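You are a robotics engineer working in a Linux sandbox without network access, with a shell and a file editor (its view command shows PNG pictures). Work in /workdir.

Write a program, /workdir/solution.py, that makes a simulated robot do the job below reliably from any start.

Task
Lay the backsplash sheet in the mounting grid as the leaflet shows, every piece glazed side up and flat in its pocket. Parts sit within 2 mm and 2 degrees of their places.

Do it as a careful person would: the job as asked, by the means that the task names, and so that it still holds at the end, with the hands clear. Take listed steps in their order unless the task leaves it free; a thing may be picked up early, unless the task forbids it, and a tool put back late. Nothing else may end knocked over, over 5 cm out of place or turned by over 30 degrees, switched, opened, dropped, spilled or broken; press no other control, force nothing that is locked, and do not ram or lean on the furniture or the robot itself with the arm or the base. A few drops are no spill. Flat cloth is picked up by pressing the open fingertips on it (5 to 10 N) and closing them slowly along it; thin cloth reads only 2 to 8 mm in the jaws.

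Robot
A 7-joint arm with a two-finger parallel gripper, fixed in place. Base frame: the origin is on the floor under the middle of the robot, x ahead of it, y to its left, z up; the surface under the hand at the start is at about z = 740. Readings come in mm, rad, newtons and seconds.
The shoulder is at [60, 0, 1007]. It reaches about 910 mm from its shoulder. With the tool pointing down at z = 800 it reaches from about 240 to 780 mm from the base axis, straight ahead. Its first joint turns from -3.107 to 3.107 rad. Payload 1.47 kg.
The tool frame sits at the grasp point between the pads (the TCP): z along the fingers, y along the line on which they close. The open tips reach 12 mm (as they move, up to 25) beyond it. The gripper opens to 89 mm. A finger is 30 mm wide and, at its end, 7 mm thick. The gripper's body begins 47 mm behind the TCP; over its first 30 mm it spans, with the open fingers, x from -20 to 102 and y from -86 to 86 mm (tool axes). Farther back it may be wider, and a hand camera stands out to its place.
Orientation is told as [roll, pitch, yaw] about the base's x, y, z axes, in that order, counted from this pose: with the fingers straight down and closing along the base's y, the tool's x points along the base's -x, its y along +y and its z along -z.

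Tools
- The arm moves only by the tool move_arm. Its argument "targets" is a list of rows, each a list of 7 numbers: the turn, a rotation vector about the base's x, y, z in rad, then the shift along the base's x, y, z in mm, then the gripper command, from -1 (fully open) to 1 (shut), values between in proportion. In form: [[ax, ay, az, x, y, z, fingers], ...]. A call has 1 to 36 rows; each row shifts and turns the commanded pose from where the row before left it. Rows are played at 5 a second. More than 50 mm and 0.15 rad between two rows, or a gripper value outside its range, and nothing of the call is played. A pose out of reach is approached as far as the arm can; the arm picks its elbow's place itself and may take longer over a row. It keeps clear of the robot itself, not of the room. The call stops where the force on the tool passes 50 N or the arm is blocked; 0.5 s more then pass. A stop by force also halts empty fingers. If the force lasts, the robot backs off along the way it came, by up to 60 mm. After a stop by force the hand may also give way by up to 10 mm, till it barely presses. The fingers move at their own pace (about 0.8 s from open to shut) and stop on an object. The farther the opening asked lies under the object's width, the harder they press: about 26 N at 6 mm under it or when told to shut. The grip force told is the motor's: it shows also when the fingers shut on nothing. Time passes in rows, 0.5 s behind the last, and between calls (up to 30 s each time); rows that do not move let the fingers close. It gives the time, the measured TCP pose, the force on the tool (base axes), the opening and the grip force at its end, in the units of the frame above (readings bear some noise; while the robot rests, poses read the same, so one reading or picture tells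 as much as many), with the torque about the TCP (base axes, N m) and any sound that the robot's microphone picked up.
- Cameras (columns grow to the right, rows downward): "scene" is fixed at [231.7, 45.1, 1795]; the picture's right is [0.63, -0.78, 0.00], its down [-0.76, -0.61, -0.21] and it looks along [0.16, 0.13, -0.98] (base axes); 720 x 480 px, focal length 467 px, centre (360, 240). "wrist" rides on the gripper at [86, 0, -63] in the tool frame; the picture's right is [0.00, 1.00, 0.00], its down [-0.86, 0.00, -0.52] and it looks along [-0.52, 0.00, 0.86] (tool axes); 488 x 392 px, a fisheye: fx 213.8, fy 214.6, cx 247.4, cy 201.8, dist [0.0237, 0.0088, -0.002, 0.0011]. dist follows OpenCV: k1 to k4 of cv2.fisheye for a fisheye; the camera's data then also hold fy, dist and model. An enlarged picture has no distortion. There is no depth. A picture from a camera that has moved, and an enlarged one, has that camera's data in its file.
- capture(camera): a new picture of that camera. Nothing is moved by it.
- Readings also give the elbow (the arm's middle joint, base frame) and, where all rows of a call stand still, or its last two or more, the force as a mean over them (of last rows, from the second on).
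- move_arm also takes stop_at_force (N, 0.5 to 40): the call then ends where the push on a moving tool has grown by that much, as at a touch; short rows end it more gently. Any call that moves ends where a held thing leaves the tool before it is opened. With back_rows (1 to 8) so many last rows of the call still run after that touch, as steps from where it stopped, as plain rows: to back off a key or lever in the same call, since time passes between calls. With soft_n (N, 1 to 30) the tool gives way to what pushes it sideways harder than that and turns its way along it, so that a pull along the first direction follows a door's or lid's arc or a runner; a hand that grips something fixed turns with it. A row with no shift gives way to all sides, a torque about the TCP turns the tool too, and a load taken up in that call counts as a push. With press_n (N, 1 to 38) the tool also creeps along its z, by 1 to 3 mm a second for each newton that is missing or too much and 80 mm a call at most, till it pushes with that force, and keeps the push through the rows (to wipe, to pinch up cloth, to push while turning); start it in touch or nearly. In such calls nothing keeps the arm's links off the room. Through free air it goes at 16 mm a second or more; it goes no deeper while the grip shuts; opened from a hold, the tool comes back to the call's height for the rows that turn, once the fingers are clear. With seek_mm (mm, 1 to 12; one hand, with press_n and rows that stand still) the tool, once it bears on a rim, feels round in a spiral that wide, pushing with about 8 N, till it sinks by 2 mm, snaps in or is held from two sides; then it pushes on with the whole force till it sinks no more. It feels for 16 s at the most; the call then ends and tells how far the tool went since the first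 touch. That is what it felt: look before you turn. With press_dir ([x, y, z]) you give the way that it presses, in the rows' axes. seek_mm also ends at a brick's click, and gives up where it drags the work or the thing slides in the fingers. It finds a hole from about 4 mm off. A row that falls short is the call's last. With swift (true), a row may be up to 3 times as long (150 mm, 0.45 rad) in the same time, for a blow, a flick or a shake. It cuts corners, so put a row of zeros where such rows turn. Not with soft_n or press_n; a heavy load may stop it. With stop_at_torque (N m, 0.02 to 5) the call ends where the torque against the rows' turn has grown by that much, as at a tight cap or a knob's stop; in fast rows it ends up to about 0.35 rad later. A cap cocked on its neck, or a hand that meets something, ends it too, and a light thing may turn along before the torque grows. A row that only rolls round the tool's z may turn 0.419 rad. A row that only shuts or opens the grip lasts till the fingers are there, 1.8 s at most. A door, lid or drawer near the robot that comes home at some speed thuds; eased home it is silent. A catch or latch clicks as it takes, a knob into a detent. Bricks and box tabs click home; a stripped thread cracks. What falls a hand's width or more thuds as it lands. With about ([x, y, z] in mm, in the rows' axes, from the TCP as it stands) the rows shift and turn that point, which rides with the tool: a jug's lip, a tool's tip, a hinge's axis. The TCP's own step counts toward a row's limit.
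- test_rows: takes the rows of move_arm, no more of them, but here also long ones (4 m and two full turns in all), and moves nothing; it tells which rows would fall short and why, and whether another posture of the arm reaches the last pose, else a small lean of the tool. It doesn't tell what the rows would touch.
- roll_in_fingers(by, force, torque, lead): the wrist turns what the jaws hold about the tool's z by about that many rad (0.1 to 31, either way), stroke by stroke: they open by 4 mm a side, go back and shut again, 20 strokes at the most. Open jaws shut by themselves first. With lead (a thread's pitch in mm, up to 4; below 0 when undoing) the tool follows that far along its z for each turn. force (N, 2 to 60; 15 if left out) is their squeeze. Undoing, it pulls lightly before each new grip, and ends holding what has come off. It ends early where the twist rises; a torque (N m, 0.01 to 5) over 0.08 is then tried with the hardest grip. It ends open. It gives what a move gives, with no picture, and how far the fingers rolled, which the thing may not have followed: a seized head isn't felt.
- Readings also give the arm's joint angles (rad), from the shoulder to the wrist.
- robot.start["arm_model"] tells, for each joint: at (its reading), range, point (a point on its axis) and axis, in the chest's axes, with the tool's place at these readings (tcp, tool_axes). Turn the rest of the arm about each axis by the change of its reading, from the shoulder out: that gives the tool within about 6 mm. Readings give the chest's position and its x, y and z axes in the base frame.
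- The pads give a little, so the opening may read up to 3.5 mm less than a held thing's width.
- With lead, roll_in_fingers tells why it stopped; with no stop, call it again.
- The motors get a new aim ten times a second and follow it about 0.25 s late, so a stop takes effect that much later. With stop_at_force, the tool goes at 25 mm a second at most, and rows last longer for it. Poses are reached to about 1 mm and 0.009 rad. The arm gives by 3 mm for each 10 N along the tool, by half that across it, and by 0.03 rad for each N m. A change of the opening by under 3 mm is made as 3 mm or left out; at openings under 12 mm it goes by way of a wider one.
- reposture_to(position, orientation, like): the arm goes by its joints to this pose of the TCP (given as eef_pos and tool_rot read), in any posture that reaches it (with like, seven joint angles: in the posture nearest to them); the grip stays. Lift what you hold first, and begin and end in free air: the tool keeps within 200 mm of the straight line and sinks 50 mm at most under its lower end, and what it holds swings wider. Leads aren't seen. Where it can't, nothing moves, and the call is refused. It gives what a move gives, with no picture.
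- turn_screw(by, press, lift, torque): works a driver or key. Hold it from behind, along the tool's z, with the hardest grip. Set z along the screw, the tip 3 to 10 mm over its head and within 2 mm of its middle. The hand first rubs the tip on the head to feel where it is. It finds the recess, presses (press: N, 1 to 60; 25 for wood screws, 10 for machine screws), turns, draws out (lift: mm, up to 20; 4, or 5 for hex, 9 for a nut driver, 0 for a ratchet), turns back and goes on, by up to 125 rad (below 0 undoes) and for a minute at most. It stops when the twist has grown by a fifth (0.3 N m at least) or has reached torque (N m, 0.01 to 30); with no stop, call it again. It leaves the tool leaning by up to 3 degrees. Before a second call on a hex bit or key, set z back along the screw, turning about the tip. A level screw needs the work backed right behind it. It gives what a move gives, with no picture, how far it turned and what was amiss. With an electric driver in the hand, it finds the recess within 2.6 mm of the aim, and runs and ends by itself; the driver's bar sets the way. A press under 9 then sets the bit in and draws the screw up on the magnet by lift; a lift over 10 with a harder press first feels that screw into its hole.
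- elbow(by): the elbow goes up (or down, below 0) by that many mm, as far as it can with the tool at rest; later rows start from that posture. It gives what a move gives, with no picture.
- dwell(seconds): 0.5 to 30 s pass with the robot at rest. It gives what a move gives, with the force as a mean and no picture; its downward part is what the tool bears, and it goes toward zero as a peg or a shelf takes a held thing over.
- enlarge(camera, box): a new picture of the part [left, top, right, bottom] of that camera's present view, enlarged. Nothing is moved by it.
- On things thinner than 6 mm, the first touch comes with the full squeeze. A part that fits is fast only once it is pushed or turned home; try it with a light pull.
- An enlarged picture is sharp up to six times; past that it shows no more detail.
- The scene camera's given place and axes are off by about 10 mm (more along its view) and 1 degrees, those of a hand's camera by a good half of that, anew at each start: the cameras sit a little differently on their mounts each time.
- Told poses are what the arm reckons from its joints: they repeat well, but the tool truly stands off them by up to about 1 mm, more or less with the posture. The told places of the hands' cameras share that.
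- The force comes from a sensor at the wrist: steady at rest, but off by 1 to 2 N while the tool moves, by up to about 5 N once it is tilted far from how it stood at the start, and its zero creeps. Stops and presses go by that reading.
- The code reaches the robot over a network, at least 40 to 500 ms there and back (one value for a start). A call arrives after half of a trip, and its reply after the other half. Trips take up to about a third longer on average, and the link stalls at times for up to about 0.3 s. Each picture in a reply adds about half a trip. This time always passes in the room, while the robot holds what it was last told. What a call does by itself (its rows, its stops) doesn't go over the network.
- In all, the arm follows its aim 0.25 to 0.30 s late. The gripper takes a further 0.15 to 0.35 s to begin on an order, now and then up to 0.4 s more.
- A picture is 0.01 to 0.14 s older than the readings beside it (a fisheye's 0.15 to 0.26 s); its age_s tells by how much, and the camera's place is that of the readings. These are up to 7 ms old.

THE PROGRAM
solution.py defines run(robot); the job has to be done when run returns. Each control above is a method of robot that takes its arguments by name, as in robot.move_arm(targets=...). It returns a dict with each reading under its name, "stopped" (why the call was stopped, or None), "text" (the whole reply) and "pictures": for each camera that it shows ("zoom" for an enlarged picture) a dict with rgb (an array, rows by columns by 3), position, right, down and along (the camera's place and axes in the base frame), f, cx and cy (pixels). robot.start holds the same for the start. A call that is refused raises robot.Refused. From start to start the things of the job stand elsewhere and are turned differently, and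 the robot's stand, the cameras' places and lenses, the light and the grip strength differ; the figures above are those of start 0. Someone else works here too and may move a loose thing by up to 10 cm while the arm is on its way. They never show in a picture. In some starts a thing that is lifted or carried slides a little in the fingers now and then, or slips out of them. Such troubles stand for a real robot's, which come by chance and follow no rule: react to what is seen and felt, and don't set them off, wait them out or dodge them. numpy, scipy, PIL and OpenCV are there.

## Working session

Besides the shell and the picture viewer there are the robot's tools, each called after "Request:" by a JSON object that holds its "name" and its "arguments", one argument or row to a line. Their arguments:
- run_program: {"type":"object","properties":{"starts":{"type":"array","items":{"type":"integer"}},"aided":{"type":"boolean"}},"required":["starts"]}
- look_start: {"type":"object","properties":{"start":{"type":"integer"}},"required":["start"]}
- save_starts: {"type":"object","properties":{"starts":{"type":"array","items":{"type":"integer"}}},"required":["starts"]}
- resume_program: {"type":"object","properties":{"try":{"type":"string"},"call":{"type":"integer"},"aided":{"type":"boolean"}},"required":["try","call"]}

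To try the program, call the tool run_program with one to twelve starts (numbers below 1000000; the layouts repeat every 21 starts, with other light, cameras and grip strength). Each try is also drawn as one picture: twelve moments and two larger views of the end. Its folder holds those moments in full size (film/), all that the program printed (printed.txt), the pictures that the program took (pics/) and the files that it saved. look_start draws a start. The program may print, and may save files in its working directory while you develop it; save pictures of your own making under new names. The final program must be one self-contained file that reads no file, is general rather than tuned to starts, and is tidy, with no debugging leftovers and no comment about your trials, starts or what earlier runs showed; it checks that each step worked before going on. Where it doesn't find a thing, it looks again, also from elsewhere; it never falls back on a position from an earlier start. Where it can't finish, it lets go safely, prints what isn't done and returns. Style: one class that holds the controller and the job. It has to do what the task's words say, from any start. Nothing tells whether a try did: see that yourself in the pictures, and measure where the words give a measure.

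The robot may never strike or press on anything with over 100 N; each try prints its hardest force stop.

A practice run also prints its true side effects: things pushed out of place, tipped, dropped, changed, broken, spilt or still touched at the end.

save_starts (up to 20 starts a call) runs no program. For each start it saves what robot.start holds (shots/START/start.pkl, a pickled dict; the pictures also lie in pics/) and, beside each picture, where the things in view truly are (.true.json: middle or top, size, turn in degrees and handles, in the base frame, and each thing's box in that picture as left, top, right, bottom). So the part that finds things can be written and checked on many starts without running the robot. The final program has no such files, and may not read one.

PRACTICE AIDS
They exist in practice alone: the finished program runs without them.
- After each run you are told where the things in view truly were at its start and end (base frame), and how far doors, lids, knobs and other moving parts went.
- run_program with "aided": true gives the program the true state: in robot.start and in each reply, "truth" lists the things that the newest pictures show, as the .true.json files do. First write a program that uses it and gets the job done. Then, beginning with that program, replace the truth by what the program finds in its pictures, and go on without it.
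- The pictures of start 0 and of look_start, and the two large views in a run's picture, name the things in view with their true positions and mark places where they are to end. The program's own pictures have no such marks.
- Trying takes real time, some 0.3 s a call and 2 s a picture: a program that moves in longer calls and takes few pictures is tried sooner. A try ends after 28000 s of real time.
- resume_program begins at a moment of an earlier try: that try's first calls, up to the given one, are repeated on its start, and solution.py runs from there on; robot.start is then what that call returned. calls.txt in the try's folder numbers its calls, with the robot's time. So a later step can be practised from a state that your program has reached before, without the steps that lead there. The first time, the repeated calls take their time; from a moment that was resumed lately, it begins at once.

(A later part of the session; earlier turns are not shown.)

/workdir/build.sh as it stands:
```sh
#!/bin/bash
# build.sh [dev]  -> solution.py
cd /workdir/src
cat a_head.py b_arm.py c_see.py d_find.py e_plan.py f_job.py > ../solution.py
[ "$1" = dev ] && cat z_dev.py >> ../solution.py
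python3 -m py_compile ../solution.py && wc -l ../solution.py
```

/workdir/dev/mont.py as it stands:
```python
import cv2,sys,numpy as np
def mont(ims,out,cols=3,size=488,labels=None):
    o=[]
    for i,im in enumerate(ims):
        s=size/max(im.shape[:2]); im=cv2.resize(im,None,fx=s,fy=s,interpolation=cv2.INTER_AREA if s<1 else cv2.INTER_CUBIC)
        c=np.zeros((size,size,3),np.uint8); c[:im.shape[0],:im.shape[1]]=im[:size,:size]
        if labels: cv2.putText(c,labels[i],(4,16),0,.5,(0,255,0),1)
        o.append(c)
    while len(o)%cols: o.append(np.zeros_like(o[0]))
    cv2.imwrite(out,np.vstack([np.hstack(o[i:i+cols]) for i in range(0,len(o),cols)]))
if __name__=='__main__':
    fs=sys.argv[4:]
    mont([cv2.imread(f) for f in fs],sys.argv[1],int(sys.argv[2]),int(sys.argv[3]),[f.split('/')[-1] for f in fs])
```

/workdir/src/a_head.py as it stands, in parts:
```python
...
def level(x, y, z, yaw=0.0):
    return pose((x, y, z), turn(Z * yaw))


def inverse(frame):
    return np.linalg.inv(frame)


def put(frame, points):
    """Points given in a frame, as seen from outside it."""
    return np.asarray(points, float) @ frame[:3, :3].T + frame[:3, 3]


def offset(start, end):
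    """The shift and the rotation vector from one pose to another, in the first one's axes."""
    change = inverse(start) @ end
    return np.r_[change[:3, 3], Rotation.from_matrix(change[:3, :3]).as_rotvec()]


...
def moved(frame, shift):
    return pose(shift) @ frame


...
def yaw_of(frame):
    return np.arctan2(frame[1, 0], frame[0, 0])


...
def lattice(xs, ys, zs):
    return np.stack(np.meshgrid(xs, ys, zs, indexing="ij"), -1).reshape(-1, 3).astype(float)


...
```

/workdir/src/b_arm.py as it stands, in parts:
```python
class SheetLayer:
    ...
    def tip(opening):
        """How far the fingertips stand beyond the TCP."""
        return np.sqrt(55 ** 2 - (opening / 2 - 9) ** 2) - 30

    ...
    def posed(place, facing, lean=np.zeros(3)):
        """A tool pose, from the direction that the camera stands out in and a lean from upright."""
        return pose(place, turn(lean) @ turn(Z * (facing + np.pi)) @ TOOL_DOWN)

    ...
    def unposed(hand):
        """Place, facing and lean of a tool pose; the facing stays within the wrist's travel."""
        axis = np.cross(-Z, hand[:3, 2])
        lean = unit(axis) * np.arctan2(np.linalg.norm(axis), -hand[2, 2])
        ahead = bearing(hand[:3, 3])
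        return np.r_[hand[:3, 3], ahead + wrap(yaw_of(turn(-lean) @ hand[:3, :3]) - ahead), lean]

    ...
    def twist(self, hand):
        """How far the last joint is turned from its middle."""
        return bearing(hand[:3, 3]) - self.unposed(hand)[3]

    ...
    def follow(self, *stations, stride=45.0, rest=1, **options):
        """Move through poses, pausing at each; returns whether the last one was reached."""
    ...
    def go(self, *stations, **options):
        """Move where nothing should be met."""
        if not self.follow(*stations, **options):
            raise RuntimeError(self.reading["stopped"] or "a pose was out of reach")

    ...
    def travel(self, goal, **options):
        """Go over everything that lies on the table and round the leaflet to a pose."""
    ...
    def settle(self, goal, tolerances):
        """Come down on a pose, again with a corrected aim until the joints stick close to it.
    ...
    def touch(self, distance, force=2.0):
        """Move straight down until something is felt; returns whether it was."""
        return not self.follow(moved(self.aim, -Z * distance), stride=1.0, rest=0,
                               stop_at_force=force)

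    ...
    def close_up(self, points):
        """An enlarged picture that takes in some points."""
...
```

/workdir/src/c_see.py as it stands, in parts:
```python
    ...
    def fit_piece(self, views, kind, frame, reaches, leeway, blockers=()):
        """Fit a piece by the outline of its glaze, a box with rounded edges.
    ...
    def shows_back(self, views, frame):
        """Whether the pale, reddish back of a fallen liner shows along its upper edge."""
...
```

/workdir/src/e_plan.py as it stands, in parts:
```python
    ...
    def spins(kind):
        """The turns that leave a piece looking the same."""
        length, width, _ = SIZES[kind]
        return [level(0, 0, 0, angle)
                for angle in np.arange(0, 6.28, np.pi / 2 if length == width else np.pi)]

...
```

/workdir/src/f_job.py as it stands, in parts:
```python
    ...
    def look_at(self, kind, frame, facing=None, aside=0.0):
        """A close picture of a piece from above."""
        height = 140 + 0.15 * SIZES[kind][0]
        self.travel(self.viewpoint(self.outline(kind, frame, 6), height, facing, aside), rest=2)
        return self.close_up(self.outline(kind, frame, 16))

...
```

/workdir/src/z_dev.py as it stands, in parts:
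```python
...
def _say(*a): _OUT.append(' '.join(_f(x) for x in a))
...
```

Request:
{"name": "resume_program", "arguments": {
  "try": "013_start0",
  "call": 52
}}

```text
start 0: the program ran to its end; ended at 352 s after 175 calls; force stops 0; side effects: none; picture: runs/023_start0/film.png
truly, at the start (base frame, mm): tile mounting grid middle [512.0, 152.0, 748.0], turned -87.0 degrees; herringbone tile middle [396.0, 350.0, 757.0], turned -10.0 degrees; herringbone tile middle [422.0, 429.0, 757.0], turned -4.0 degrees; herringbone tile middle [483.0, 536.0, 757.0], turned 106.0 degrees; herringbone tile middle [548.0, 340.0, 757.0], turned -4.0 degrees; herringbone tile middle [387.0, -56.0, 757.0], turned -5.0 degrees; herringbone tile middle [431.0, -122.0, 757.0], turned -5.0 degrees; accent tile middle [521.0, 418.0, 757.0], turned 114.0 degrees; accent tile middle [556.0, -53.0, 757.0], turned -5.0 degrees; accent tile middle [548.0, -133.0, 757.0], turned -5.0 degrees; accent tile middle [561.0, 500.0, 757.0], turned -4.0 degrees; pencil liner middle [475.0, -189.0, 760.0], turned -5.0 degrees; brass edge trim middle [471.0, -235.0, 758.0], turned -5.0 degrees; tile board middle [488.0, 425.0, 746.0], turned -94.0 degrees
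truly, at the end (base frame, mm): tile mounting grid middle [512.0, 152.0, 748.0], turned -87.0 degrees; herringbone tile middle [396.0, 350.0, 757.0], turned -10.0 degrees; herringbone tile middle [422.0, 429.0, 757.0], turned -4.0 degrees; herringbone tile middle [483.0, 536.0, 757.0], turned 106.0 degrees; herringbone tile middle [548.0, 340.0, 757.0], turned -4.0 degrees; herringbone tile middle [387.0, -56.0, 757.0], turned -5.0 degrees; herringbone tile middle [431.0, -122.0, 757.0], turned -5.0 degrees; accent tile middle [521.0, 418.0, 757.0], turned 114.0 degrees; accent tile middle [556.0, -53.0, 757.0], turned -5.0 degrees; accent tile middle [549.0, -133.0, 757.0], turned -5.0 degrees; accent tile middle [561.0, 500.0, 757.0], turned -4.0 degrees; pencil liner middle [475.0, -214.0, 760.0], turned -10.0 degrees; brass edge trim middle [630.0, 158.0, 758.0], turned 93.0 degrees; trim board middle [480.0, -132.0, 746.0], turned -95.0 degrees
Looking again: the liner piece isn't where it was seen
Looking again: the liner piece isn't where it was seen
Looking again: the liner piece isn't where it was seen
Looking again: the liner piece isn't where it was seen
Looking again: the liner wasn't felt
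Looking again: the liner piece isn't where it was seen
Looking again: the liner wasn't felt
Looking again: the liner piece isn't where it was seen
Looking again: the liner piece isn't where it was seen
Traceback (most recent call last):
  File "solution.py", line 1660, in run
    j.fill(j.pockets[1])
    ~~~~~~^^^^^^^^^^^^^^
  File "solution.py", line 1613, in f
    try: r = base(self, *a, **k)
             ~~~~^^^^^^^^^^^^^^^
  File "solution.py", line 1535, in fill
    raise RuntimeError(f"a {pocket.kind} piece couldn't be laid")
RuntimeError: a liner piece couldn't be laid
```

```bash
cd /workdir; cut -c1-200 runs/023_start0/dev.txt
```

```text
   track_grid [ 0.11 -1.33 -0.   -0.    0.    0.2 ] 1.00 #3
   find_pieces trim* liner 0.66 0.12 0.12 0.11 teal 0.93 0.85 0.83 cream 0.95 0.94 0.93 0.39 red 0.96 0.93 amber 0.95 0.94 #3
   locate liner [ 475.85 -188.7   759.88] yaw174.6 tilt0.0 | free [ 478.14 -188.92  755.79] yaw174.6 tilt4.5 0.97 751.80 0.92 #4
   shows_back False 0.24 -0.08 -0.20 #6
   shows_back False 0.31 -0.25 -0.20 #6
   locate liner [ 475.61 -188.97  759.87] yaw174.6 tilt0.0 | free [ 475.7  -188.95  760.03] yaw174.7 tilt0.9 0.97 751.80 0.99 #6
   settle True [ 0.95 -1.24  0.77] [ 0.06  0.15 -0.97 -0.17  0.11  0.24]
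   drag [ -1.77 -18.92  -0.  ] #6
   roll_over  #6
----
   track_grid [-0.49  0.34  0.   -0.    0.    0.01] 1.00 #9
   find_pieces trim* liner 0.13 0.12 0.11 0.10 teal 0.93 0.85 0.83 cream 0.94 0.90 0.88 0.30 red 0.96 0.93 0.12 0.12 amber 0.95 0.88 #9
   locate RAISED the liner piece isn't where it was seen [247.45 260.2  746.96] yaw32.5 tilt7.8 0.04 739.80 0.00 #10
!! Looking again: the liner piece isn't where it was seen
   track_grid [ 0.06  0.47  0.   -0.   -0.    0.06] 1.00 #13
   find_pieces trim* liner 0.13 0.11 0.11 teal 0.95 0.85 0.81 cream 0.92 0.92 0.92 0.33 red 0.96 0.96 amber 0.95 0.86 #13
   locate RAISED the liner piece isn't where it was seen [263.8  261.62 747.95] yaw56.2 tilt0.2 0.13 739.80 0.13 #14
!! Looking again: the liner piece isn't where it was seen
   track_grid [ 0.24 -0.48  0.   -0.    0.   -0.03] 1.00 #17
   find_pieces trim* liner 0.20 0.16 0.16 0.15 teal 0.93 0.89 0.85 cream 0.97 0.96 0.92 0.35 red 0.94 0.91 amber 0.93 0.92 #17
   locate liner [ 479.37 -200.29  756.5 ] yaw172.2 tilt11.5 | free [ 479.37 -200.29  756.5 ] yaw172.2 tilt11.5 0.83 #18
   shows_back False 0.35 -0.09 -0.08 #20
   shows_back True 0.47 0.09 0.88 #20
   locate fallen [ 474.3  -197.04  759.96] yaw-8.6 tilt0.0 | free [ 474.2  -195.79  764.51] yaw-8.9 tilt7.0 0.86 751.80 0.98 #20
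   settle True  [ 0.2  -0.35  0.02  0.    0.   -0.11]
   drag [ 2.85 18.79  0.  ] #20
   roll_over  #20
   locate liner [ 481.4  -183.76  752.72] yaw-8.7 tilt2.6 | free [ 481.4  -183.76  752.72] yaw-8.7 tilt2.6 0.75 #21
   shows_back False 0.42 -0.15 -0.09 #23
   shows_back False 0.58 0.03 -0.66 #23
   locate RAISED the liner piece isn't where it was seen [ 477.14 -183.28  744.88] yaw-8.7 tilt6.7 0.33 #23
!! Looking again: the liner piece isn't where it was seen
   track_grid [-0.05 -0.23  0.   -0.    0.    0.01] 1.00 #26
   find_pieces trim* liner 0.13 0.06 0.05 teal 0.95 0.87 0.83 cream 0.92 0.92 0.91 0.23 red 0.95 0.94 amber 0.93 0.91 #26
   locate RAISED the liner piece isn't where it was seen [251.87 285.34 748.  ] yaw36.9 tilt0.1 0.26 739.80 0.26 #27
!! Looking again: the liner piece isn't where it was seen
   track_grid [ 0.07  0.39 -0.   -0.    0.   -0.01] 1.00 #30
   find_pieces trim* liner 0.20 0.12 0.10 teal 0.92 0.90 0.82 0.11 cream 0.96 0.94 0.90 0.23 red 0.94 0.89 amber 0.95 0.93 #30
   locate liner [ 474.   -200.39  759.87] yaw171.3 tilt0.0 | free [ 475.08 -200.48  762.18] yaw171.4 tilt4.6 0.75 751.80 0.75 #31
   shows_back False 0.40 -0.08 -0.10 #33
   shows_back True 0.40 -0.07 0.27 #33
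   locate fallen [ 474.21 -195.68  764.93] yaw-8.8 tilt12.5 | free [ 474.21 -195.68  764.93] yaw-8.8 tilt12.5 0.89 #33
   settle True  [ 0.09 -0.25 -0.25 -0.06  0.17  0.33]
   roll_over RAISED the liner wasn't felt [ 475.3 -196.2  795. ] #33
!! Looking again: the liner wasn't felt
   track_grid [-0.07 -0.16  0.   -0.   -0.   -0.03] 1.00 #36
   find_pieces trim* liner 0.11 teal 0.93 0.84 0.83 cream 0.93 0.83 0.54 0.41 red 0.97 0.95 0.11 0.11 amber 0.93 0.83 #36
   locate RAISED the liner piece isn't where it was seen [580.16 282.35 755.05] yaw-176.1 tilt27.7 0.45 #37
!! Looking again: the liner piece isn't where it was seen
   track_grid [-0.22 -0.05  0.    0.   -0.    0.02] 1.00 #40
   find_pieces trim* liner 0.16 0.15 0.14 0.14 teal 0.94 0.86 0.85 cream 0.96 0.96 0.92 0.38 red 0.95 0.92 amber 0.94 0.92 #40
   locate liner [ 480.66 -200.75  754.72] yaw172.1 tilt13.8 | free [ 480.66 -200.75  754.72] yaw172.1 tilt13.8 0.82 #41
   shows_back False 0.37 -0.08 -0.08 #43
   shows_back True 0.53 0.12 0.90 #43
   locate fallen [ 474.05 -195.59  764.96] yaw-8.8 tilt13.0 | free [ 474.05 -195.59  764.96] yaw-8.8 tilt13.0 0.89 #43
   settle True  [-0.27 -0.26  0.28 -0.11 -0.    0.1 ]
   roll_over RAISED the liner wasn't felt [ 475.2 -196.9  794.7] #43
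!! Looking again: the liner wasn't felt
   track_grid [ 0.2  0.4  0.  -0.   0.  -0. ] 1.00 #46
   find_pieces trim* liner 0.14 teal 0.91 0.88 0.82 cream 0.93 0.92 0.88 0.25 red 0.96 0.90 0.13 0.13 amber 0.93 0.92 #46
   locate RAISED the liner piece isn't where it was seen [539.32 279.86 752.89] yaw-177.1 tilt26.6 0.33 #47
!! Looking again: the liner piece isn't where it was seen
   track_grid [-0.22 -0.19  0.   -0.    0.   -0.01] 1.00 #50
   find_pieces trim* liner 0.13 0.11 0.11 0.11 teal 0.95 0.85 0.82 cream 0.93 0.93 0.91 0.36 red 0.96 0.95 amber 0.95 0.93 #50
   locate RAISED the liner piece isn't where it was seen [330.21 243.75 747.92] yaw89.8 tilt0.2 0.25 739.80 0.25 #51
!! Looking again: the liner piece isn't where it was seen
   track_grid [ 0.24 -0.17 -0.   -0.   -0.    0.02] 1.00 #54
   find_pieces trim* liner 0.20 0.14 0.14 0.12 teal 0.93 0.90 0.84 0.11 cream 0.97 0.94 0.94 0.26 red 0.94 0.91 0.11 0.11 amber 0.95 0.93 #54
   locate liner [ 479.63 -200.53  755.67] yaw172.1 tilt12.0 | free [ 479.63 -200.53  755.67] yaw172.1 tilt12.0 0.85 #55
   shows_back False 0.37 -0.08 -0.08 #57
   shows_back True 0.52 0.11 0.97 #57
   locate fallen [ 474.26 -197.34  759.96] yaw-8.6 tilt0.0 | free [ 474.21 -196.14  764.18] yaw-8.9 tilt6.8 0.88 751.80 0.97 #57
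   settle True  [ 0.65 -0.32 -0.38 -0.   -0.11 -0.08]
   drag [ 2.84 18.79  0.  ] #57
   roll_over  #57
   locate liner [ 477.4 -183.8  751.5] yaw-8.6 tilt4.0 | free [ 477.4 -183.8  751.5] yaw-8.6 tilt4.0 1.00 #58
   shows_back False 0.40 -0.16 -0.10 #60
   shows_back False 0.59 0.01 -0.60 #60
   locate liner [ 478.88 -184.3   745.28] yaw-8.6 tilt5.4 | free [ 478.88 -184.3   745.28] yaw-8.6 tilt5.4 0.67 #60
   plan_slide [ 0. -0.  8.] [ 479.68 -200.28  759.84] yaw-8.6 tilt0.0 #60
   feel 7.10 #60
   drag [  0.8  -15.98   0.  ] #60
   fill RAISED a liner piece couldn't be laid [ 478.2 -196.2  802. ] #60
!! Traceback (most recent call last):
  File "solution.py", line 1660, in run
    j.fill(j.pockets[1])
    ~~~~~~^^^^^^^^^^^^^^
  File "solution.py", line 1613, in f
    try: r = base(self, *a, **k)
             ~~~~^^^^^^^^^^^^^^^
  File "solution.py", line 1535, in fill
    raise RuntimeError(f"a {pocket.kind} piece couldn't be laid")
RuntimeError: a liner piece couldn't be laid
```

```bash
cd /workdir; python3 dev/show.py 023_start0 3 640 9r 17r 18r 19r 20r 21r 22r 23r 33r
```

```text
(no output)
```

View /workdir/tmp/m.png

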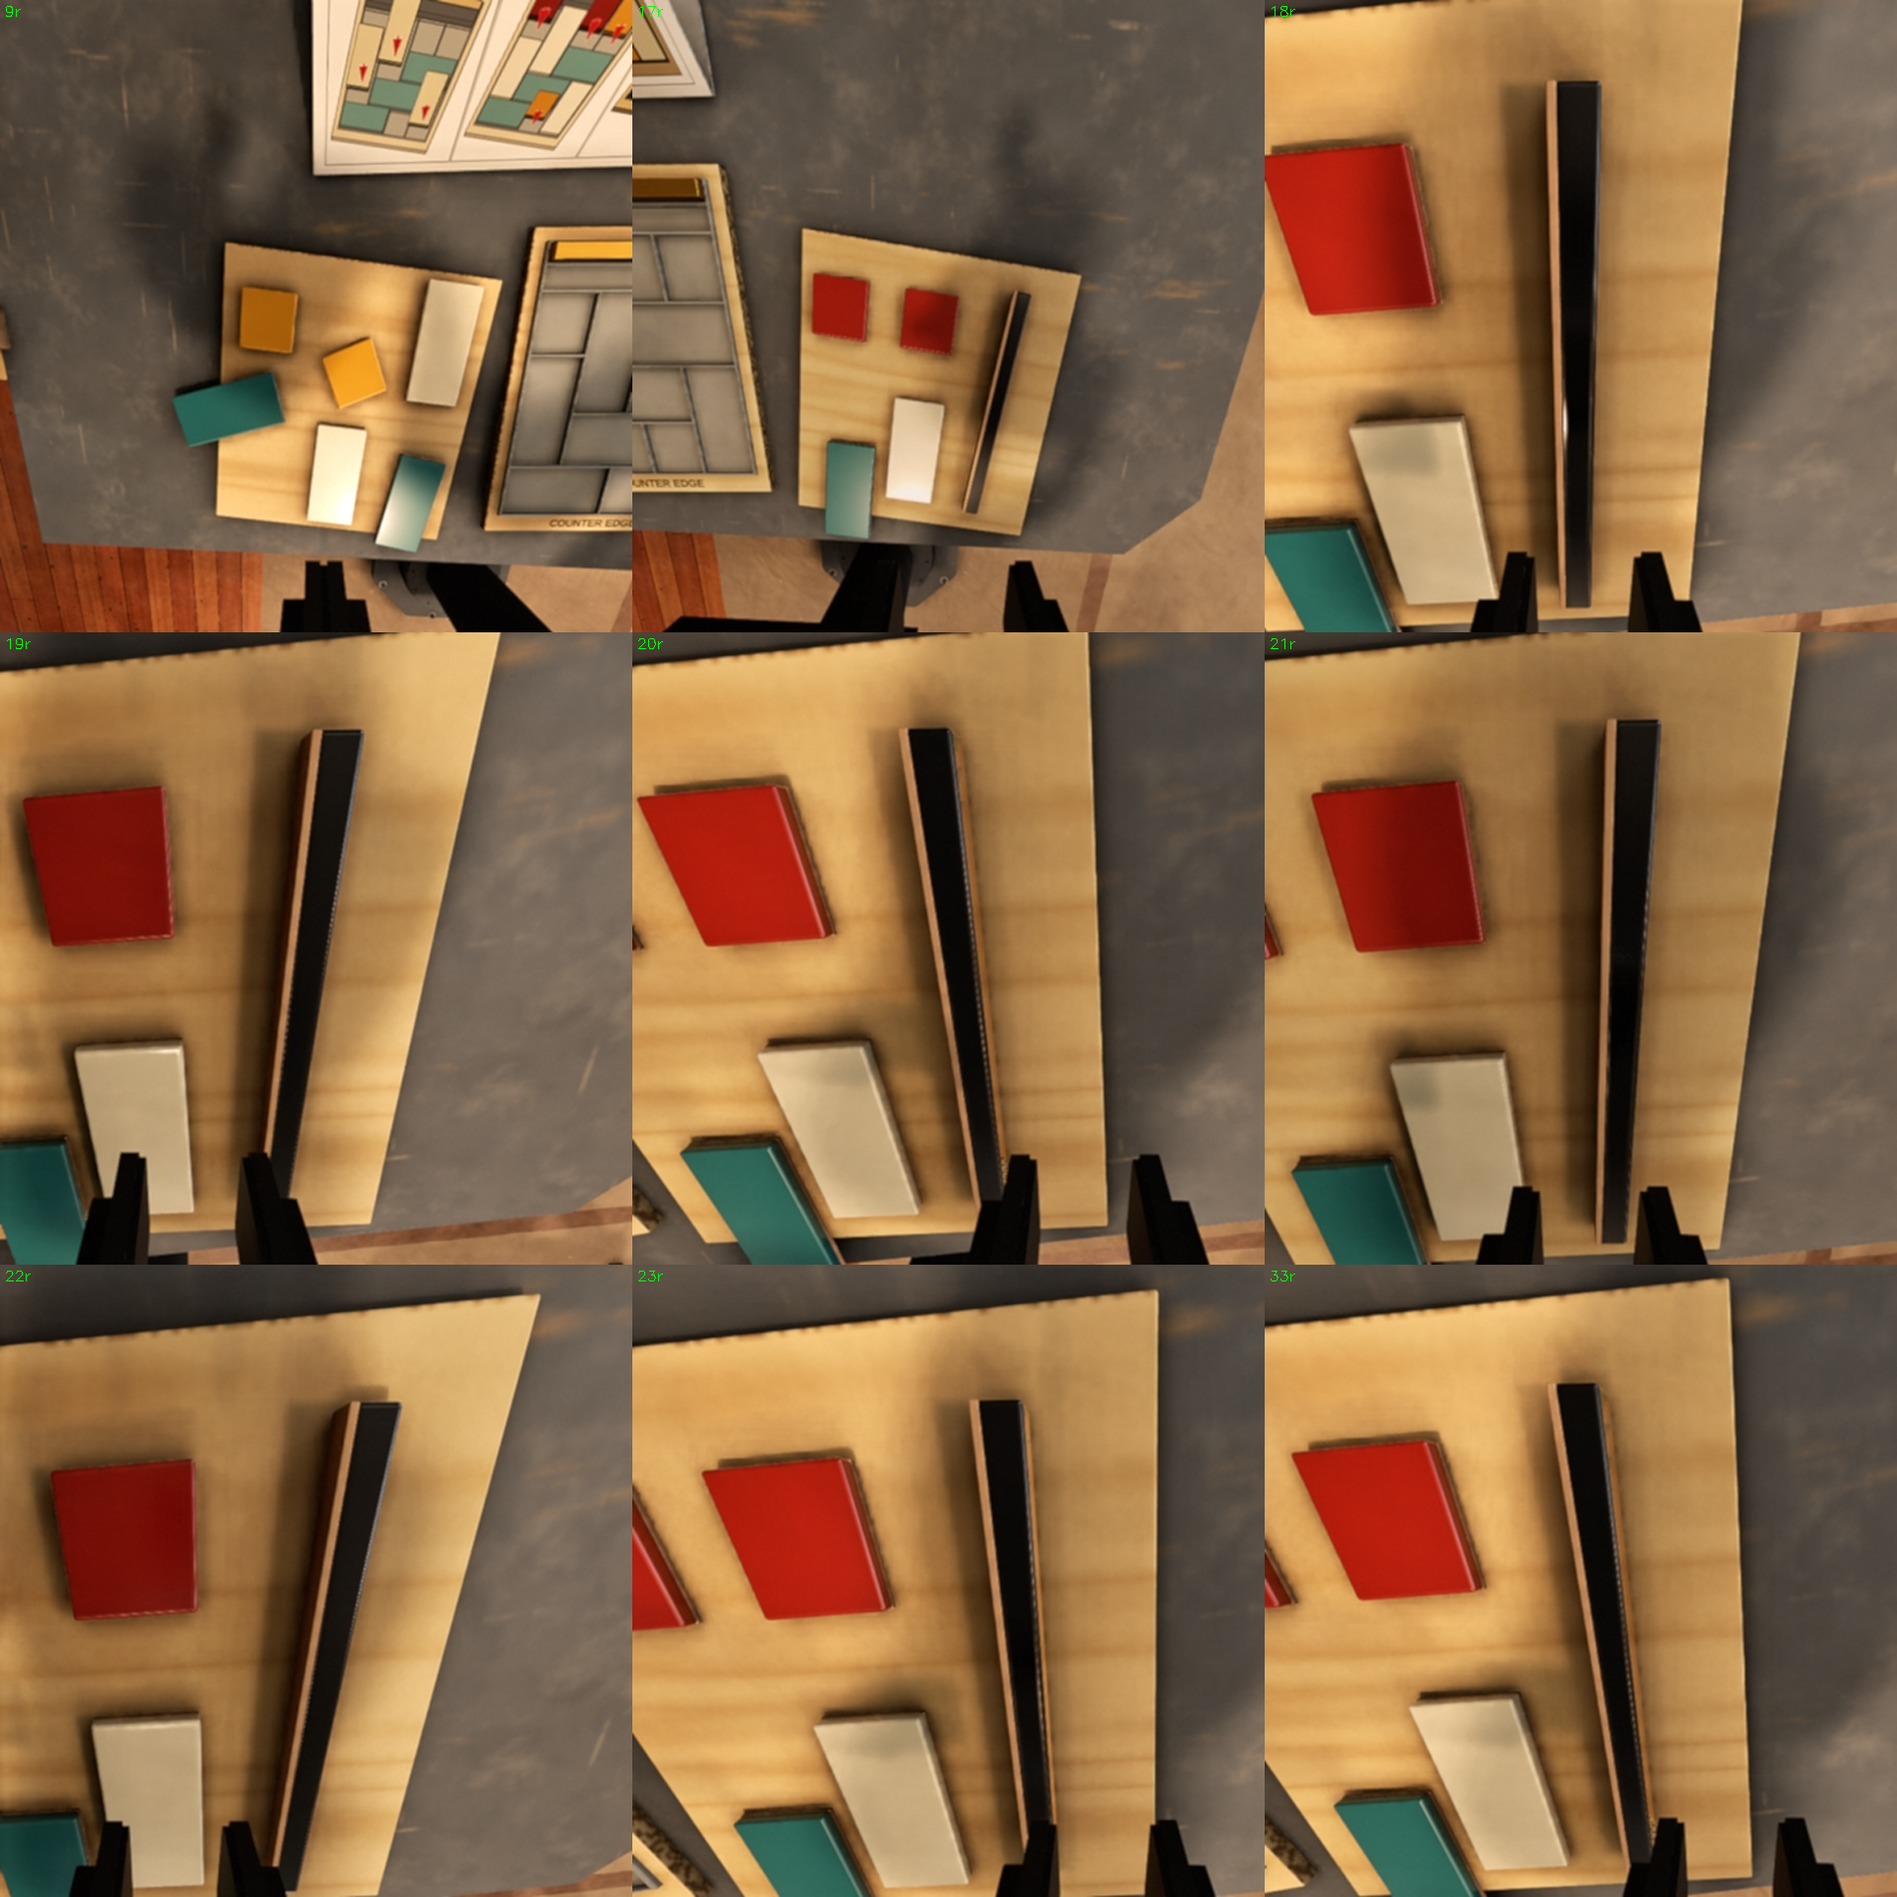

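```bash
cd /workdir; sed -n 50,85p runs/023_start0/calls.txt | cut -c1-100; ls runs/023_start0/pics | head -30
```

```text
50 88.1 s move_arm
51 88.9 s move_arm
52 90.7 s move_arm
53 90.7 s capture
54 94.6 s move_arm
55 94.6 s enlarge
56 97.0 s move_arm
57 97.1 s enlarge
58 99.5 s move_arm
59 99.6 s enlarge
60 106.6 s move_arm
61 106.6 s enlarge
62 108.1 s move_arm
63 108.2 s enlarge
64 109.6 s move_arm
65 109.6 s enlarge
66 111.5 s move_arm
67 113.0 s move_arm
68 114.6 s move_arm
69 116.2 s move_arm
70 117.4 s move_arm
71 120.2 s move_arm
72 121.3 s move_arm
73 124.0 s move_arm
74 124.0 s enlarge
75 126.4 s move_arm
76 126.5 s enlarge
77 128.9 s move_arm
78 129.0 s enlarge
79 134.9 s move_arm
80 134.9 s enlarge
81 136.8 s move_arm
82 139.6 s move_arm
83 139.7 s enlarge
84 142.1 s move_arm
85 142.1 s enlarge
068_wrist.json
068_wrist.png
071_zoom.json
071_zoom.png
073_zoom.json
073_zoom.png
075_zoom.json
075_zoom.png
079_zoom.json
079_zoom.png
081_zoom.json
081_zoom.png
083_zoom.json
083_zoom.png
094_zoom.json
094_zoom.png
096_zoom.json
096_zoom.png
099_zoom.json
099_zoom.png
102_zoom.json
102_zoom.png
105_zoom.json
105_zoom.png
108_zoom.json
108_zoom.png
110_zoom.json
110_zoom.png
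113_zoom.json
113_zoom.png
```

```bash
cd /workdir; cat > tmp/s.py <<'E'
p=SimpleNamespace(kind='fallen',frame=level(474.3,-197.3,759.9,np.radians(-8.6)))
j.loose=[p]
for ov,force in ((8,5),(6,5),(8,10)):
    way=p.frame[:3,1]
    spot=put(p.frame,(0,8+7-ov,8+j.tip(0)+3))
    hand=min((j.posed(spot,yaw_of(p.frame@s)) for s in j.spins('liner')),key=lambda h:abs(j.twist(h)))
    j.jaws=0.; j.travel(moved(hand,Z*10)); j.settle(hand,(3,.5,1,.02,.02,.03))
    def rep(t):
        v=j.close_up(put(p.frame,lattice((-40,80),(-25,35),(-8,15))))
        _say(t,put(inverse(p.frame),j.hand[:3,3]-Z*j.tip(0)),np.array(j.reading['force'])@p.frame[:3,:3],j.reading['opening'],v.n)
    j.touch(6)
    pr=dict(press_n=force,press_dir=[0,0,-1])
    j.follow(j.aim,rest=2,**pr); rep('press')
    for k in range(4):
        j.follow(moved(j.aim,way*4.5),stride=2.,**pr); rep('step')
    j.go(moved(j.aim,Z*20),stride=10.); rep('end')
    j.jaws=26.
    V=[j.look_at('liner',moved(p.frame,way*8),j.unposed(j.hand)[3],a) for a in (0,45,-45)]
    F,q=j.fit_piece(V,'fallen',p.frame,(8,4,2.5,1.5),(10,10,0.2,1e-3,1e-3,0.3))
    _say('now',offset(p.frame,F),q,j.shows_back(V,F))
    if not j.shows_back(V,F): break
    p.frame=F
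E
python3 dev/exp.py 023_start0 '[0]' tmp/s.py
```

```text
1642 ../solution.py
```

Request:
{"name": "resume_program", "arguments": {
  "try": "023_start0",
  "call": 72
}}

```text
start 0: the program ran to its end; ended at 180 s after 66 calls; force stops 0; side effects: none; picture: runs/024_start0/film.png
truly, at the start (base frame, mm): tile mounting grid middle [512.0, 152.0, 748.0], turned -87.0 degrees; herringbone tile middle [396.0, 350.0, 757.0], turned -10.0 degrees; herringbone tile middle [422.0, 429.0, 757.0], turned -4.0 degrees; herringbone tile middle [483.0, 536.0, 757.0], turned 106.0 degrees; herringbone tile middle [548.0, 340.0, 757.0], turned -4.0 degrees; herringbone tile middle [387.0, -56.0, 757.0], turned -5.0 degrees; herringbone tile middle [431.0, -122.0, 757.0], turned -5.0 degrees; accent tile middle [521.0, 418.0, 757.0], turned 114.0 degrees; accent tile middle [556.0, -53.0, 757.0], turned -5.0 degrees; accent tile middle [548.0, -133.0, 757.0], turned -5.0 degrees; accent tile middle [561.0, 500.0, 757.0], turned -4.0 degrees; pencil liner middle [475.0, -189.0, 760.0], turned -5.0 degrees; brass edge trim middle [471.0, -235.0, 758.0], turned -5.0 degrees; tile board middle [488.0, 425.0, 746.0], turned -94.0 degrees
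truly, at the end (base frame, mm): tile mounting grid middle [512.0, 152.0, 748.0], turned -87.0 degrees; herringbone tile middle [396.0, 350.0, 757.0], turned -10.0 degrees; herringbone tile middle [422.0, 429.0, 757.0], turned -4.0 degrees; herringbone tile middle [483.0, 536.0, 757.0], turned 106.0 degrees; herringbone tile middle [548.0, 340.0, 757.0], turned -4.0 degrees; herringbone tile middle [387.0, -56.0, 757.0], turned -5.0 degrees; herringbone tile middle [431.0, -122.0, 757.0], turned -5.0 degrees; accent tile middle [521.0, 418.0, 757.0], turned 114.0 degrees; accent tile middle [556.0, -53.0, 757.0], turned -5.0 degrees; accent tile middle [549.0, -133.0, 757.0], turned -5.0 degrees; accent tile middle [561.0, 500.0, 757.0], turned -4.0 degrees; pencil liner middle [473.0, -203.0, 760.0], turned -9.0 degrees; brass edge trim middle [630.0, 158.0, 758.0], turned 93.0 degrees; trim board middle [481.0, -132.0, 746.0], turned -95.0 degrees
```

```bash
cd /workdir; cut -c1-200 runs/024_start0/dev.txt; python3 dev/show.py 024_start0 6 320 1r 2r 3r 4r 5r 6r
```

```text
   settle True  [-0.47 -0.11  0.36  0.11 -0.   -0.2 ]
press [-0.2   6.65  8.14] [-2.78  1.    7.2 ] 0.00 1
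step [-0.13 10.2   8.54] [-1.64 -0.55  5.3 ] 0.00 2
step [-0.4  16.02  5.94] [ 0.46 -0.34  0.  ] 0.00 3
step [-0.09 20.01 -2.06] [0.2  0.03 0.  ] 0.00 4
step [-0.39 24.62 -8.16] [-3.07  0.24  7.3 ] 0.00 5
end [-0.23 24.95  9.04] [ 0.   0.  -0.2] 0.00 6
   shows_back True 0.51 0.12 1.13 #9
now [-0.18 -0.76  0.26  0.    0.01  0.14] 1.00 True
   shows_back True 0.51 0.12 1.13 #9
   settle True [ 0.17  0.2  -2.92] [ 0.13  0.46 -0.38  0.11 -0.   -0.06]
press [0.02 9.33 7.68] [-2.68  1.02  6.9 ] 0.00 10
step [ 0.11 12.78  7.68] [-1.43  0.09  4.5 ] 0.00 11
step [-0.09 18.21  4.68] [ 0.3   0.04 -0.3 ] 0.00 12
step [-0.27 22.83 -4.42] [ 0.2   0.03 -0.2 ] 0.00 13
step [-0.27 25.56 -8.02] [-3.13 -2.08  7.6 ] 0.00 14
end [ 0.01 27.02  8.28] [ 0.27  0.24 -0.3 ] 0.00 15
   shows_back True 0.48 0.10 1.13 #18
now [ 0.37 -0.29  0.24  0.    0.01 -0.02] 0.94 True
   shows_back True 0.48 0.10 1.13 #18
   settle True [ 0.07  1.96 -3.36] [-0.07  0.07  0.66 -0.   -0.11 -0.37]
press [0.24 6.98 7.34] [-5.53  1.81 11.9 ] 0.00 19
step [0.22 9.1  7.64] [-4.7  -1.71 12.2 ] 0.00 20
step [ 0.81 16.67  6.64] [-2.33  2.08  7.4 ] 0.00 21
step [ 0.18 20.92 -1.86] [0.28 0.14 0.  ] 0.00 22
step [ 0.24 23.25 -8.46] [-5.82  0.35 14.5 ] 0.00 23
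end [-0.56 24.55  5.64] [ 0.23 -0.17  0.1 ] 0.00 24
   shows_back True 0.49 0.11 1.11 #27
now [-0.45 -4.55  0.14  0.    0.   -0.34] 1.00 True
   shows_back True 0.49 0.11 1.11 #27
```

View /workdir/tmp/m.png

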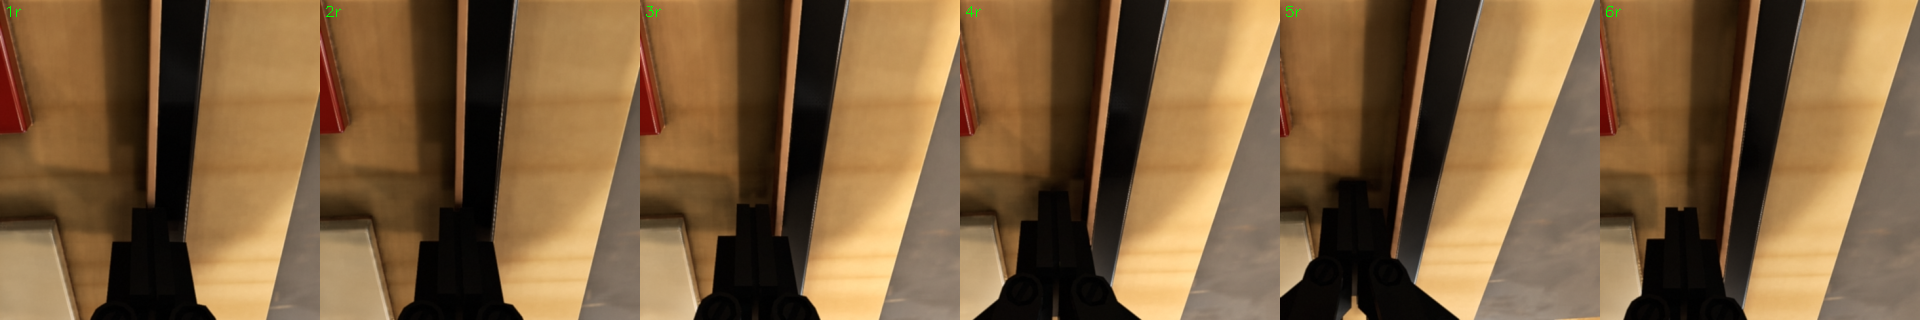

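```bash
cd /workdir; sed -i 's/for ov,force in .*/for ov,force in ((10,5),(12,5),(14,5),(12,3)):/' tmp/s.py; python3 dev/exp.py 023_start0 '[0]' tmp/s.py
```

```text
1642 ../solution.py
```

Request:
{"name": "resume_program", "arguments": {
  "try": "023_start0",
  "call": 72
}}

```text
start 0: the program ran to its end; ended at 176 s after 64 calls; force stops 0; side effects: none; picture: runs/025_start0/film.png
truly, at the start (base frame, mm): tile mounting grid middle [512.0, 152.0, 748.0], turned -87.0 degrees; herringbone tile middle [396.0, 350.0, 757.0], turned -10.0 degrees; herringbone tile middle [422.0, 429.0, 757.0], turned -4.0 degrees; herringbone tile middle [483.0, 536.0, 757.0], turned 106.0 degrees; herringbone tile middle [548.0, 340.0, 757.0], turned -4.0 degrees; herringbone tile middle [387.0, -56.0, 757.0], turned -5.0 degrees; herringbone tile middle [431.0, -122.0, 757.0], turned -5.0 degrees; accent tile middle [521.0, 418.0, 757.0], turned 114.0 degrees; accent tile middle [556.0, -53.0, 757.0], turned -5.0 degrees; accent tile middle [548.0, -133.0, 757.0], turned -5.0 degrees; accent tile middle [561.0, 500.0, 757.0], turned -4.0 degrees; pencil liner middle [475.0, -189.0, 760.0], turned -5.0 degrees; brass edge trim middle [471.0, -235.0, 758.0], turned -5.0 degrees; tile board middle [488.0, 425.0, 746.0], turned -94.0 degrees
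truly, at the end (base frame, mm): tile mounting grid middle [512.0, 152.0, 748.0], turned -87.0 degrees; herringbone tile middle [396.0, 350.0, 757.0], turned -10.0 degrees; herringbone tile middle [422.0, 429.0, 757.0], turned -4.0 degrees; herringbone tile middle [483.0, 536.0, 757.0], turned 106.0 degrees; herringbone tile middle [548.0, 340.0, 757.0], turned -4.0 degrees; herringbone tile middle [387.0, -56.0, 757.0], turned -5.0 degrees; herringbone tile middle [431.0, -122.0, 757.0], turned -5.0 degrees; accent tile middle [521.0, 418.0, 757.0], turned 114.0 degrees; accent tile middle [556.0, -53.0, 757.0], turned -5.0 degrees; accent tile middle [549.0, -133.0, 757.0], turned -5.0 degrees; accent tile middle [561.0, 500.0, 757.0], turned -4.0 degrees; pencil liner middle [479.0, -175.0, 760.0], turned -4.0 degrees; brass edge trim middle [630.0, 158.0, 758.0], turned 93.0 degrees; trim board middle [480.0, -132.0, 746.0], turned -95.0 degrees
```

```bash
cd /workdir; cut -c1-200 runs/025_start0/dev.txt; python3 dev/show.py 025_start0 6 320 1r 2r 3r 4r 5r 6r
```

```text
   settle True  [-0.4  -0.3   0.36  0.23 -0.12 -0.43]
press [-0.11  4.74  7.84] [-1.91  0.62  5.  ] 0.00 1
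step [0.19 7.41 8.54] [-0.8  -2.04  5.9 ] 0.00 2
step [ 0.38 12.9   9.14] [ 0.06 -0.4   3.9 ] 0.00 3
step [-0.69 18.61  2.94] [0.18 0.13 0.  ] 0.00 4
step [-0.31 22.81 -5.46] [ 0.31 -0.05 -0.1 ] 0.00 5
end [-0.85 23.03 15.34] [ 0.   0.  -0.1] 0.00 6
   shows_back True 0.54 0.13 1.18 #9
now [ 0.2  -0.04  0.28  0.    0.01  0.12] 0.94 True
   shows_back True 0.54 0.13 1.18 #9
   settle True  [ 0.49  0.23 -0.26 -0.17 -0.    0.2 ]
press [0.49 2.87 7.76] [-2.54  0.73  7.  ] 0.00 10
step [0.36 5.07 7.76] [-0.2  -2.76  5.7 ] 0.00 11
step [ 0.32 10.73  7.66] [-0.39 -2.79  5.7 ] 0.00 12
step [ 0.55 15.32  8.76] [ 0.02 -0.81  4.6 ] 0.00 13
step [-0.58 21.52  4.46] [ 0.11 -0.08  0.1 ] 0.00 14
end [-0.54 21.22 24.56] [ 0.41 -0.04 -0.4 ] 0.00 15
   shows_back True 0.47 0.09 1.04 #18
now [ 0.59  5.46  0.26  0.    0.01 -0.24] 0.97 True
   shows_back True 0.47 0.09 1.04 #18
   settle True  [ 0.08  0.22 -0.1   0.23 -0.   -0.04]
press [0.37 0.32 7.4 ] [-2.67  0.91  7.  ] 0.00 19
step [0.75 3.11 7.4 ] [-0.57 -2.21  5.6 ] 0.00 20
step [0.79 7.46 7.4 ] [-0.56 -2.31  5.4 ] 0.00 21
step [ 0.61 12.6   7.5 ] [ 0.09 -1.91  3.2 ] 0.00 22
step [ 0.96 17.51  7.5 ] [ 0.16 -1.7   5.  ] 0.00 23
end [-0.62 18.58 24.5 ] [ 0.08  0.11 -0.2 ] 0.00 24
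   shows_back False 0.30 -0.13 0.18 #27
now [ 0.  0.  0.  0. -0. -0.] 0.00 False
   shows_back False 0.30 -0.13 0.18 #27
```

View /workdir/tmp/m.png

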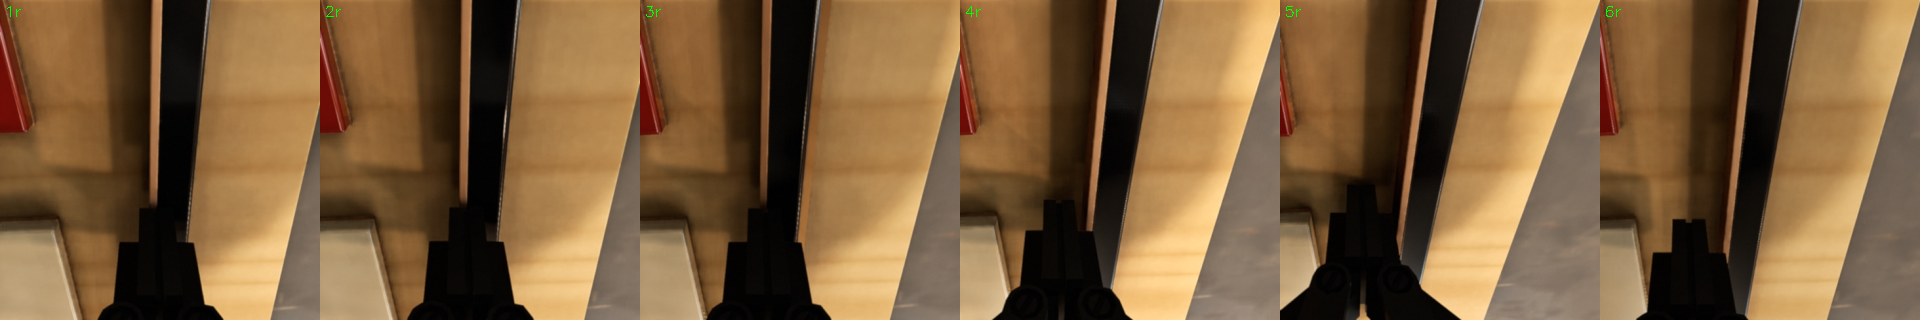

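```bash
cd /workdir; cat > tmp/s.py <<'E'
p=SimpleNamespace(kind='fallen',frame=level(474.3,-197.3,759.9,np.radians(-8.6)))
j.loose=[p]
for y0,force,stride in ((4.5,5,1.0),(4.5,8,1.0),(3.5,8,0.6)):
    way=p.frame[:3,1]
    spot=put(p.frame,(0,y0,8+j.tip(0)+3))
    hand=min((j.posed(spot,yaw_of(p.frame@s)) for s in j.spins('liner')),key=lambda h:abs(j.twist(h)))
    j.jaws=0.; j.travel(moved(hand,Z*10)); j.settle(hand,(3,.5,1,.02,.02,.03))
    def rep(t):
        v=j.close_up(put(p.frame,lattice((-40,80),(-25,35),(-8,15))))
        _say(t,put(inverse(p.frame),j.hand[:3,3]-Z*j.tip(0)),np.array(j.reading['force'])@p.frame[:3,:3],j.reading['opening'],v.n)
    j.touch(6)
    pr=dict(press_n=force,press_dir=[0,0,-1])
    j.follow(j.aim,rest=2,**pr); rep('press')
    arc=[way*17*np.sin(a)+Z*17*np.cos(a) for a in np.radians([-20,0,15,25,35,50])]
    for k in range(5):
        j.follow(moved(j.aim,arc[k+1]-arc[k]),stride=stride,**pr); rep('step')
    j.go(moved(j.aim,Z*20),stride=10.); rep('end')
    j.jaws=26.
    V=[j.look_at('liner',moved(p.frame,way*8),j.unposed(j.hand)[3],a) for a in (0,45,-45)]
    F,q=j.fit_piece(V,'fallen',p.frame,(8,4,2.5,1.5),(10,10,0.2,1e-3,1e-3,0.3))
    _say('now',offset(p.frame,F),q,j.shows_back(V,F))
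    if not j.shows_back(V,F): break
    p.frame=F
E
python3 dev/exp.py 023_start0 '[0]' tmp/s.py
```

```text
1642 ../solution.py
```

Request:
{"name": "resume_program", "arguments": {
  "try": "023_start0",
  "call": 72
}}

```text
start 0: the program ran to its end; ended at 193 s after 73 calls; force stops 0; side effects: none; picture: runs/026_start0/film.png
truly, at the start (base frame, mm): tile mounting grid middle [512.0, 152.0, 748.0], turned -87.0 degrees; herringbone tile middle [396.0, 350.0, 757.0], turned -10.0 degrees; herringbone tile middle [422.0, 429.0, 757.0], turned -4.0 degrees; herringbone tile middle [483.0, 536.0, 757.0], turned 106.0 degrees; herringbone tile middle [548.0, 340.0, 757.0], turned -4.0 degrees; herringbone tile middle [387.0, -56.0, 757.0], turned -5.0 degrees; herringbone tile middle [431.0, -122.0, 757.0], turned -5.0 degrees; accent tile middle [521.0, 418.0, 757.0], turned 114.0 degrees; accent tile middle [556.0, -53.0, 757.0], turned -5.0 degrees; accent tile middle [548.0, -133.0, 757.0], turned -5.0 degrees; accent tile middle [561.0, 500.0, 757.0], turned -4.0 degrees; pencil liner middle [475.0, -189.0, 760.0], turned -5.0 degrees; brass edge trim middle [471.0, -235.0, 758.0], turned -5.0 degrees; tile board middle [488.0, 425.0, 746.0], turned -94.0 degrees
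truly, at the end (base frame, mm): tile mounting grid middle [512.0, 152.0, 748.0], turned -87.0 degrees; herringbone tile middle [396.0, 350.0, 757.0], turned -10.0 degrees; herringbone tile middle [422.0, 429.0, 757.0], turned -4.0 degrees; herringbone tile middle [483.0, 536.0, 757.0], turned 106.0 degrees; herringbone tile middle [548.0, 340.0, 757.0], turned -4.0 degrees; herringbone tile middle [387.0, -56.0, 757.0], turned -5.0 degrees; herringbone tile middle [431.0, -122.0, 757.0], turned -5.0 degrees; accent tile middle [521.0, 418.0, 757.0], turned 114.0 degrees; accent tile middle [556.0, -53.0, 757.0], turned -5.0 degrees; accent tile middle [549.0, -133.0, 757.0], turned -5.0 degrees; accent tile middle [561.0, 500.0, 757.0], turned -4.0 degrees; pencil liner middle [477.0, -190.0, 760.0], turned -9.0 degrees; brass edge trim middle [630.0, 158.0, 758.0], turned 93.0 degrees; trim board middle [481.0, -132.0, 746.0], turned -95.0 degrees
```

```bash
cd /workdir; cut -c1-200 runs/026_start0/dev.txt; python3 dev/show.py 026_start0 4 480 1r 2r 3r 4r 5r 6r 7r 8r
```

```text
   settle True  [ 0.07 -0.37  0.26  0.    0.11 -0.43]
press [0.35 4.4  8.14] [-1.8   0.54  5.  ] 0.00 1
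step [0.45 9.07 8.94] [-1.06 -1.68  6.  ] 0.00 2
step [-0.5  14.69  6.04] [ 0.43 -0.14  0.  ] 0.00 3
step [-0.65 16.99  0.24] [-3.05  0.75  7.  ] 0.00 4
step [-0.42 18.85  0.04] [-1.77 -0.98  6.7 ] 0.00 5
step [ 0.14 23.18  0.04] [-0.7  0.6  4.1] 0.00 6
end [-0.72 22.85 17.74] [ 0.11 -0.08 -0.3 ] 0.00 7
   shows_back True 0.44 0.08 1.10 #10
now [ 0.84 -0.72  0.26  0.    0.01  0.12] 1.00 True
   shows_back True 0.44 0.08 1.10 #10
   settle True [ 0.79 -0.04 -1.62] [-0.2  -0.06  0.42  0.11 -0.11  0.14]
press [0.41 4.55 7.68] [-4.03  1.22  9.5 ] 0.00 11
step [0.72 7.93 8.18] [-2.15 -2.54  8.6 ] 0.00 12
step [ 0.42 15.36  7.88] [-1.73  0.75  7.2 ] 0.00 13
step [-0.88 17.29  2.38] [ 0.33 -0.15 -0.3 ] 0.00 14
step [-0.55 20.48 -8.22] [-3.74  1.36 10.  ] 0.00 15
step [-0.46 20.59 -8.22] [-2.14 -3.25  7.2 ] 0.00 16
end [-0.93 23.05  8.58] [ 0.1   0.01 -0.2 ] 0.00 17
   shows_back True 0.50 0.11 1.12 #20
now [-0.27 -6.74  0.15  0.    0.01 -0.76] 1.00 True
   shows_back True 0.50 0.11 1.12 #20
   settle True [-0.33  2.18 -3.37] [ 0.16  1.41 -0.96] [-0.32  0.14 -0.13 -0.11  0.11 -0.05]
press [-0.23  2.86  7.43] [-3.71  1.63  9.3 ] 0.00 21
step [1.2  6.54 7.83] [ 0.28 -2.99  6.8 ] 0.00 22
step [ 1.36 10.52  7.63] [ 0.09 -3.02  6.7 ] 0.00 23
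step [ 1.54 13.18  7.73] [ 0.84 -3.31  6.8 ] 0.00 24
step [ 1.7  15.94  8.03] [ 0.25 -3.4   7.1 ] 0.00 25
step [ 1.69 18.47  7.83] [ 0.38 -3.58  7.3 ] 0.00 26
end [ 0.59 21.44 23.23] [ 0.17  0.23 -0.2 ] 0.00 27
   shows_back False 0.02 0.03 0.25 #30
now [ 0.02  3.48  0.08  0.   -0.    0.48] 0.30 False
   shows_back False 0.02 0.03 0.25 #30
```

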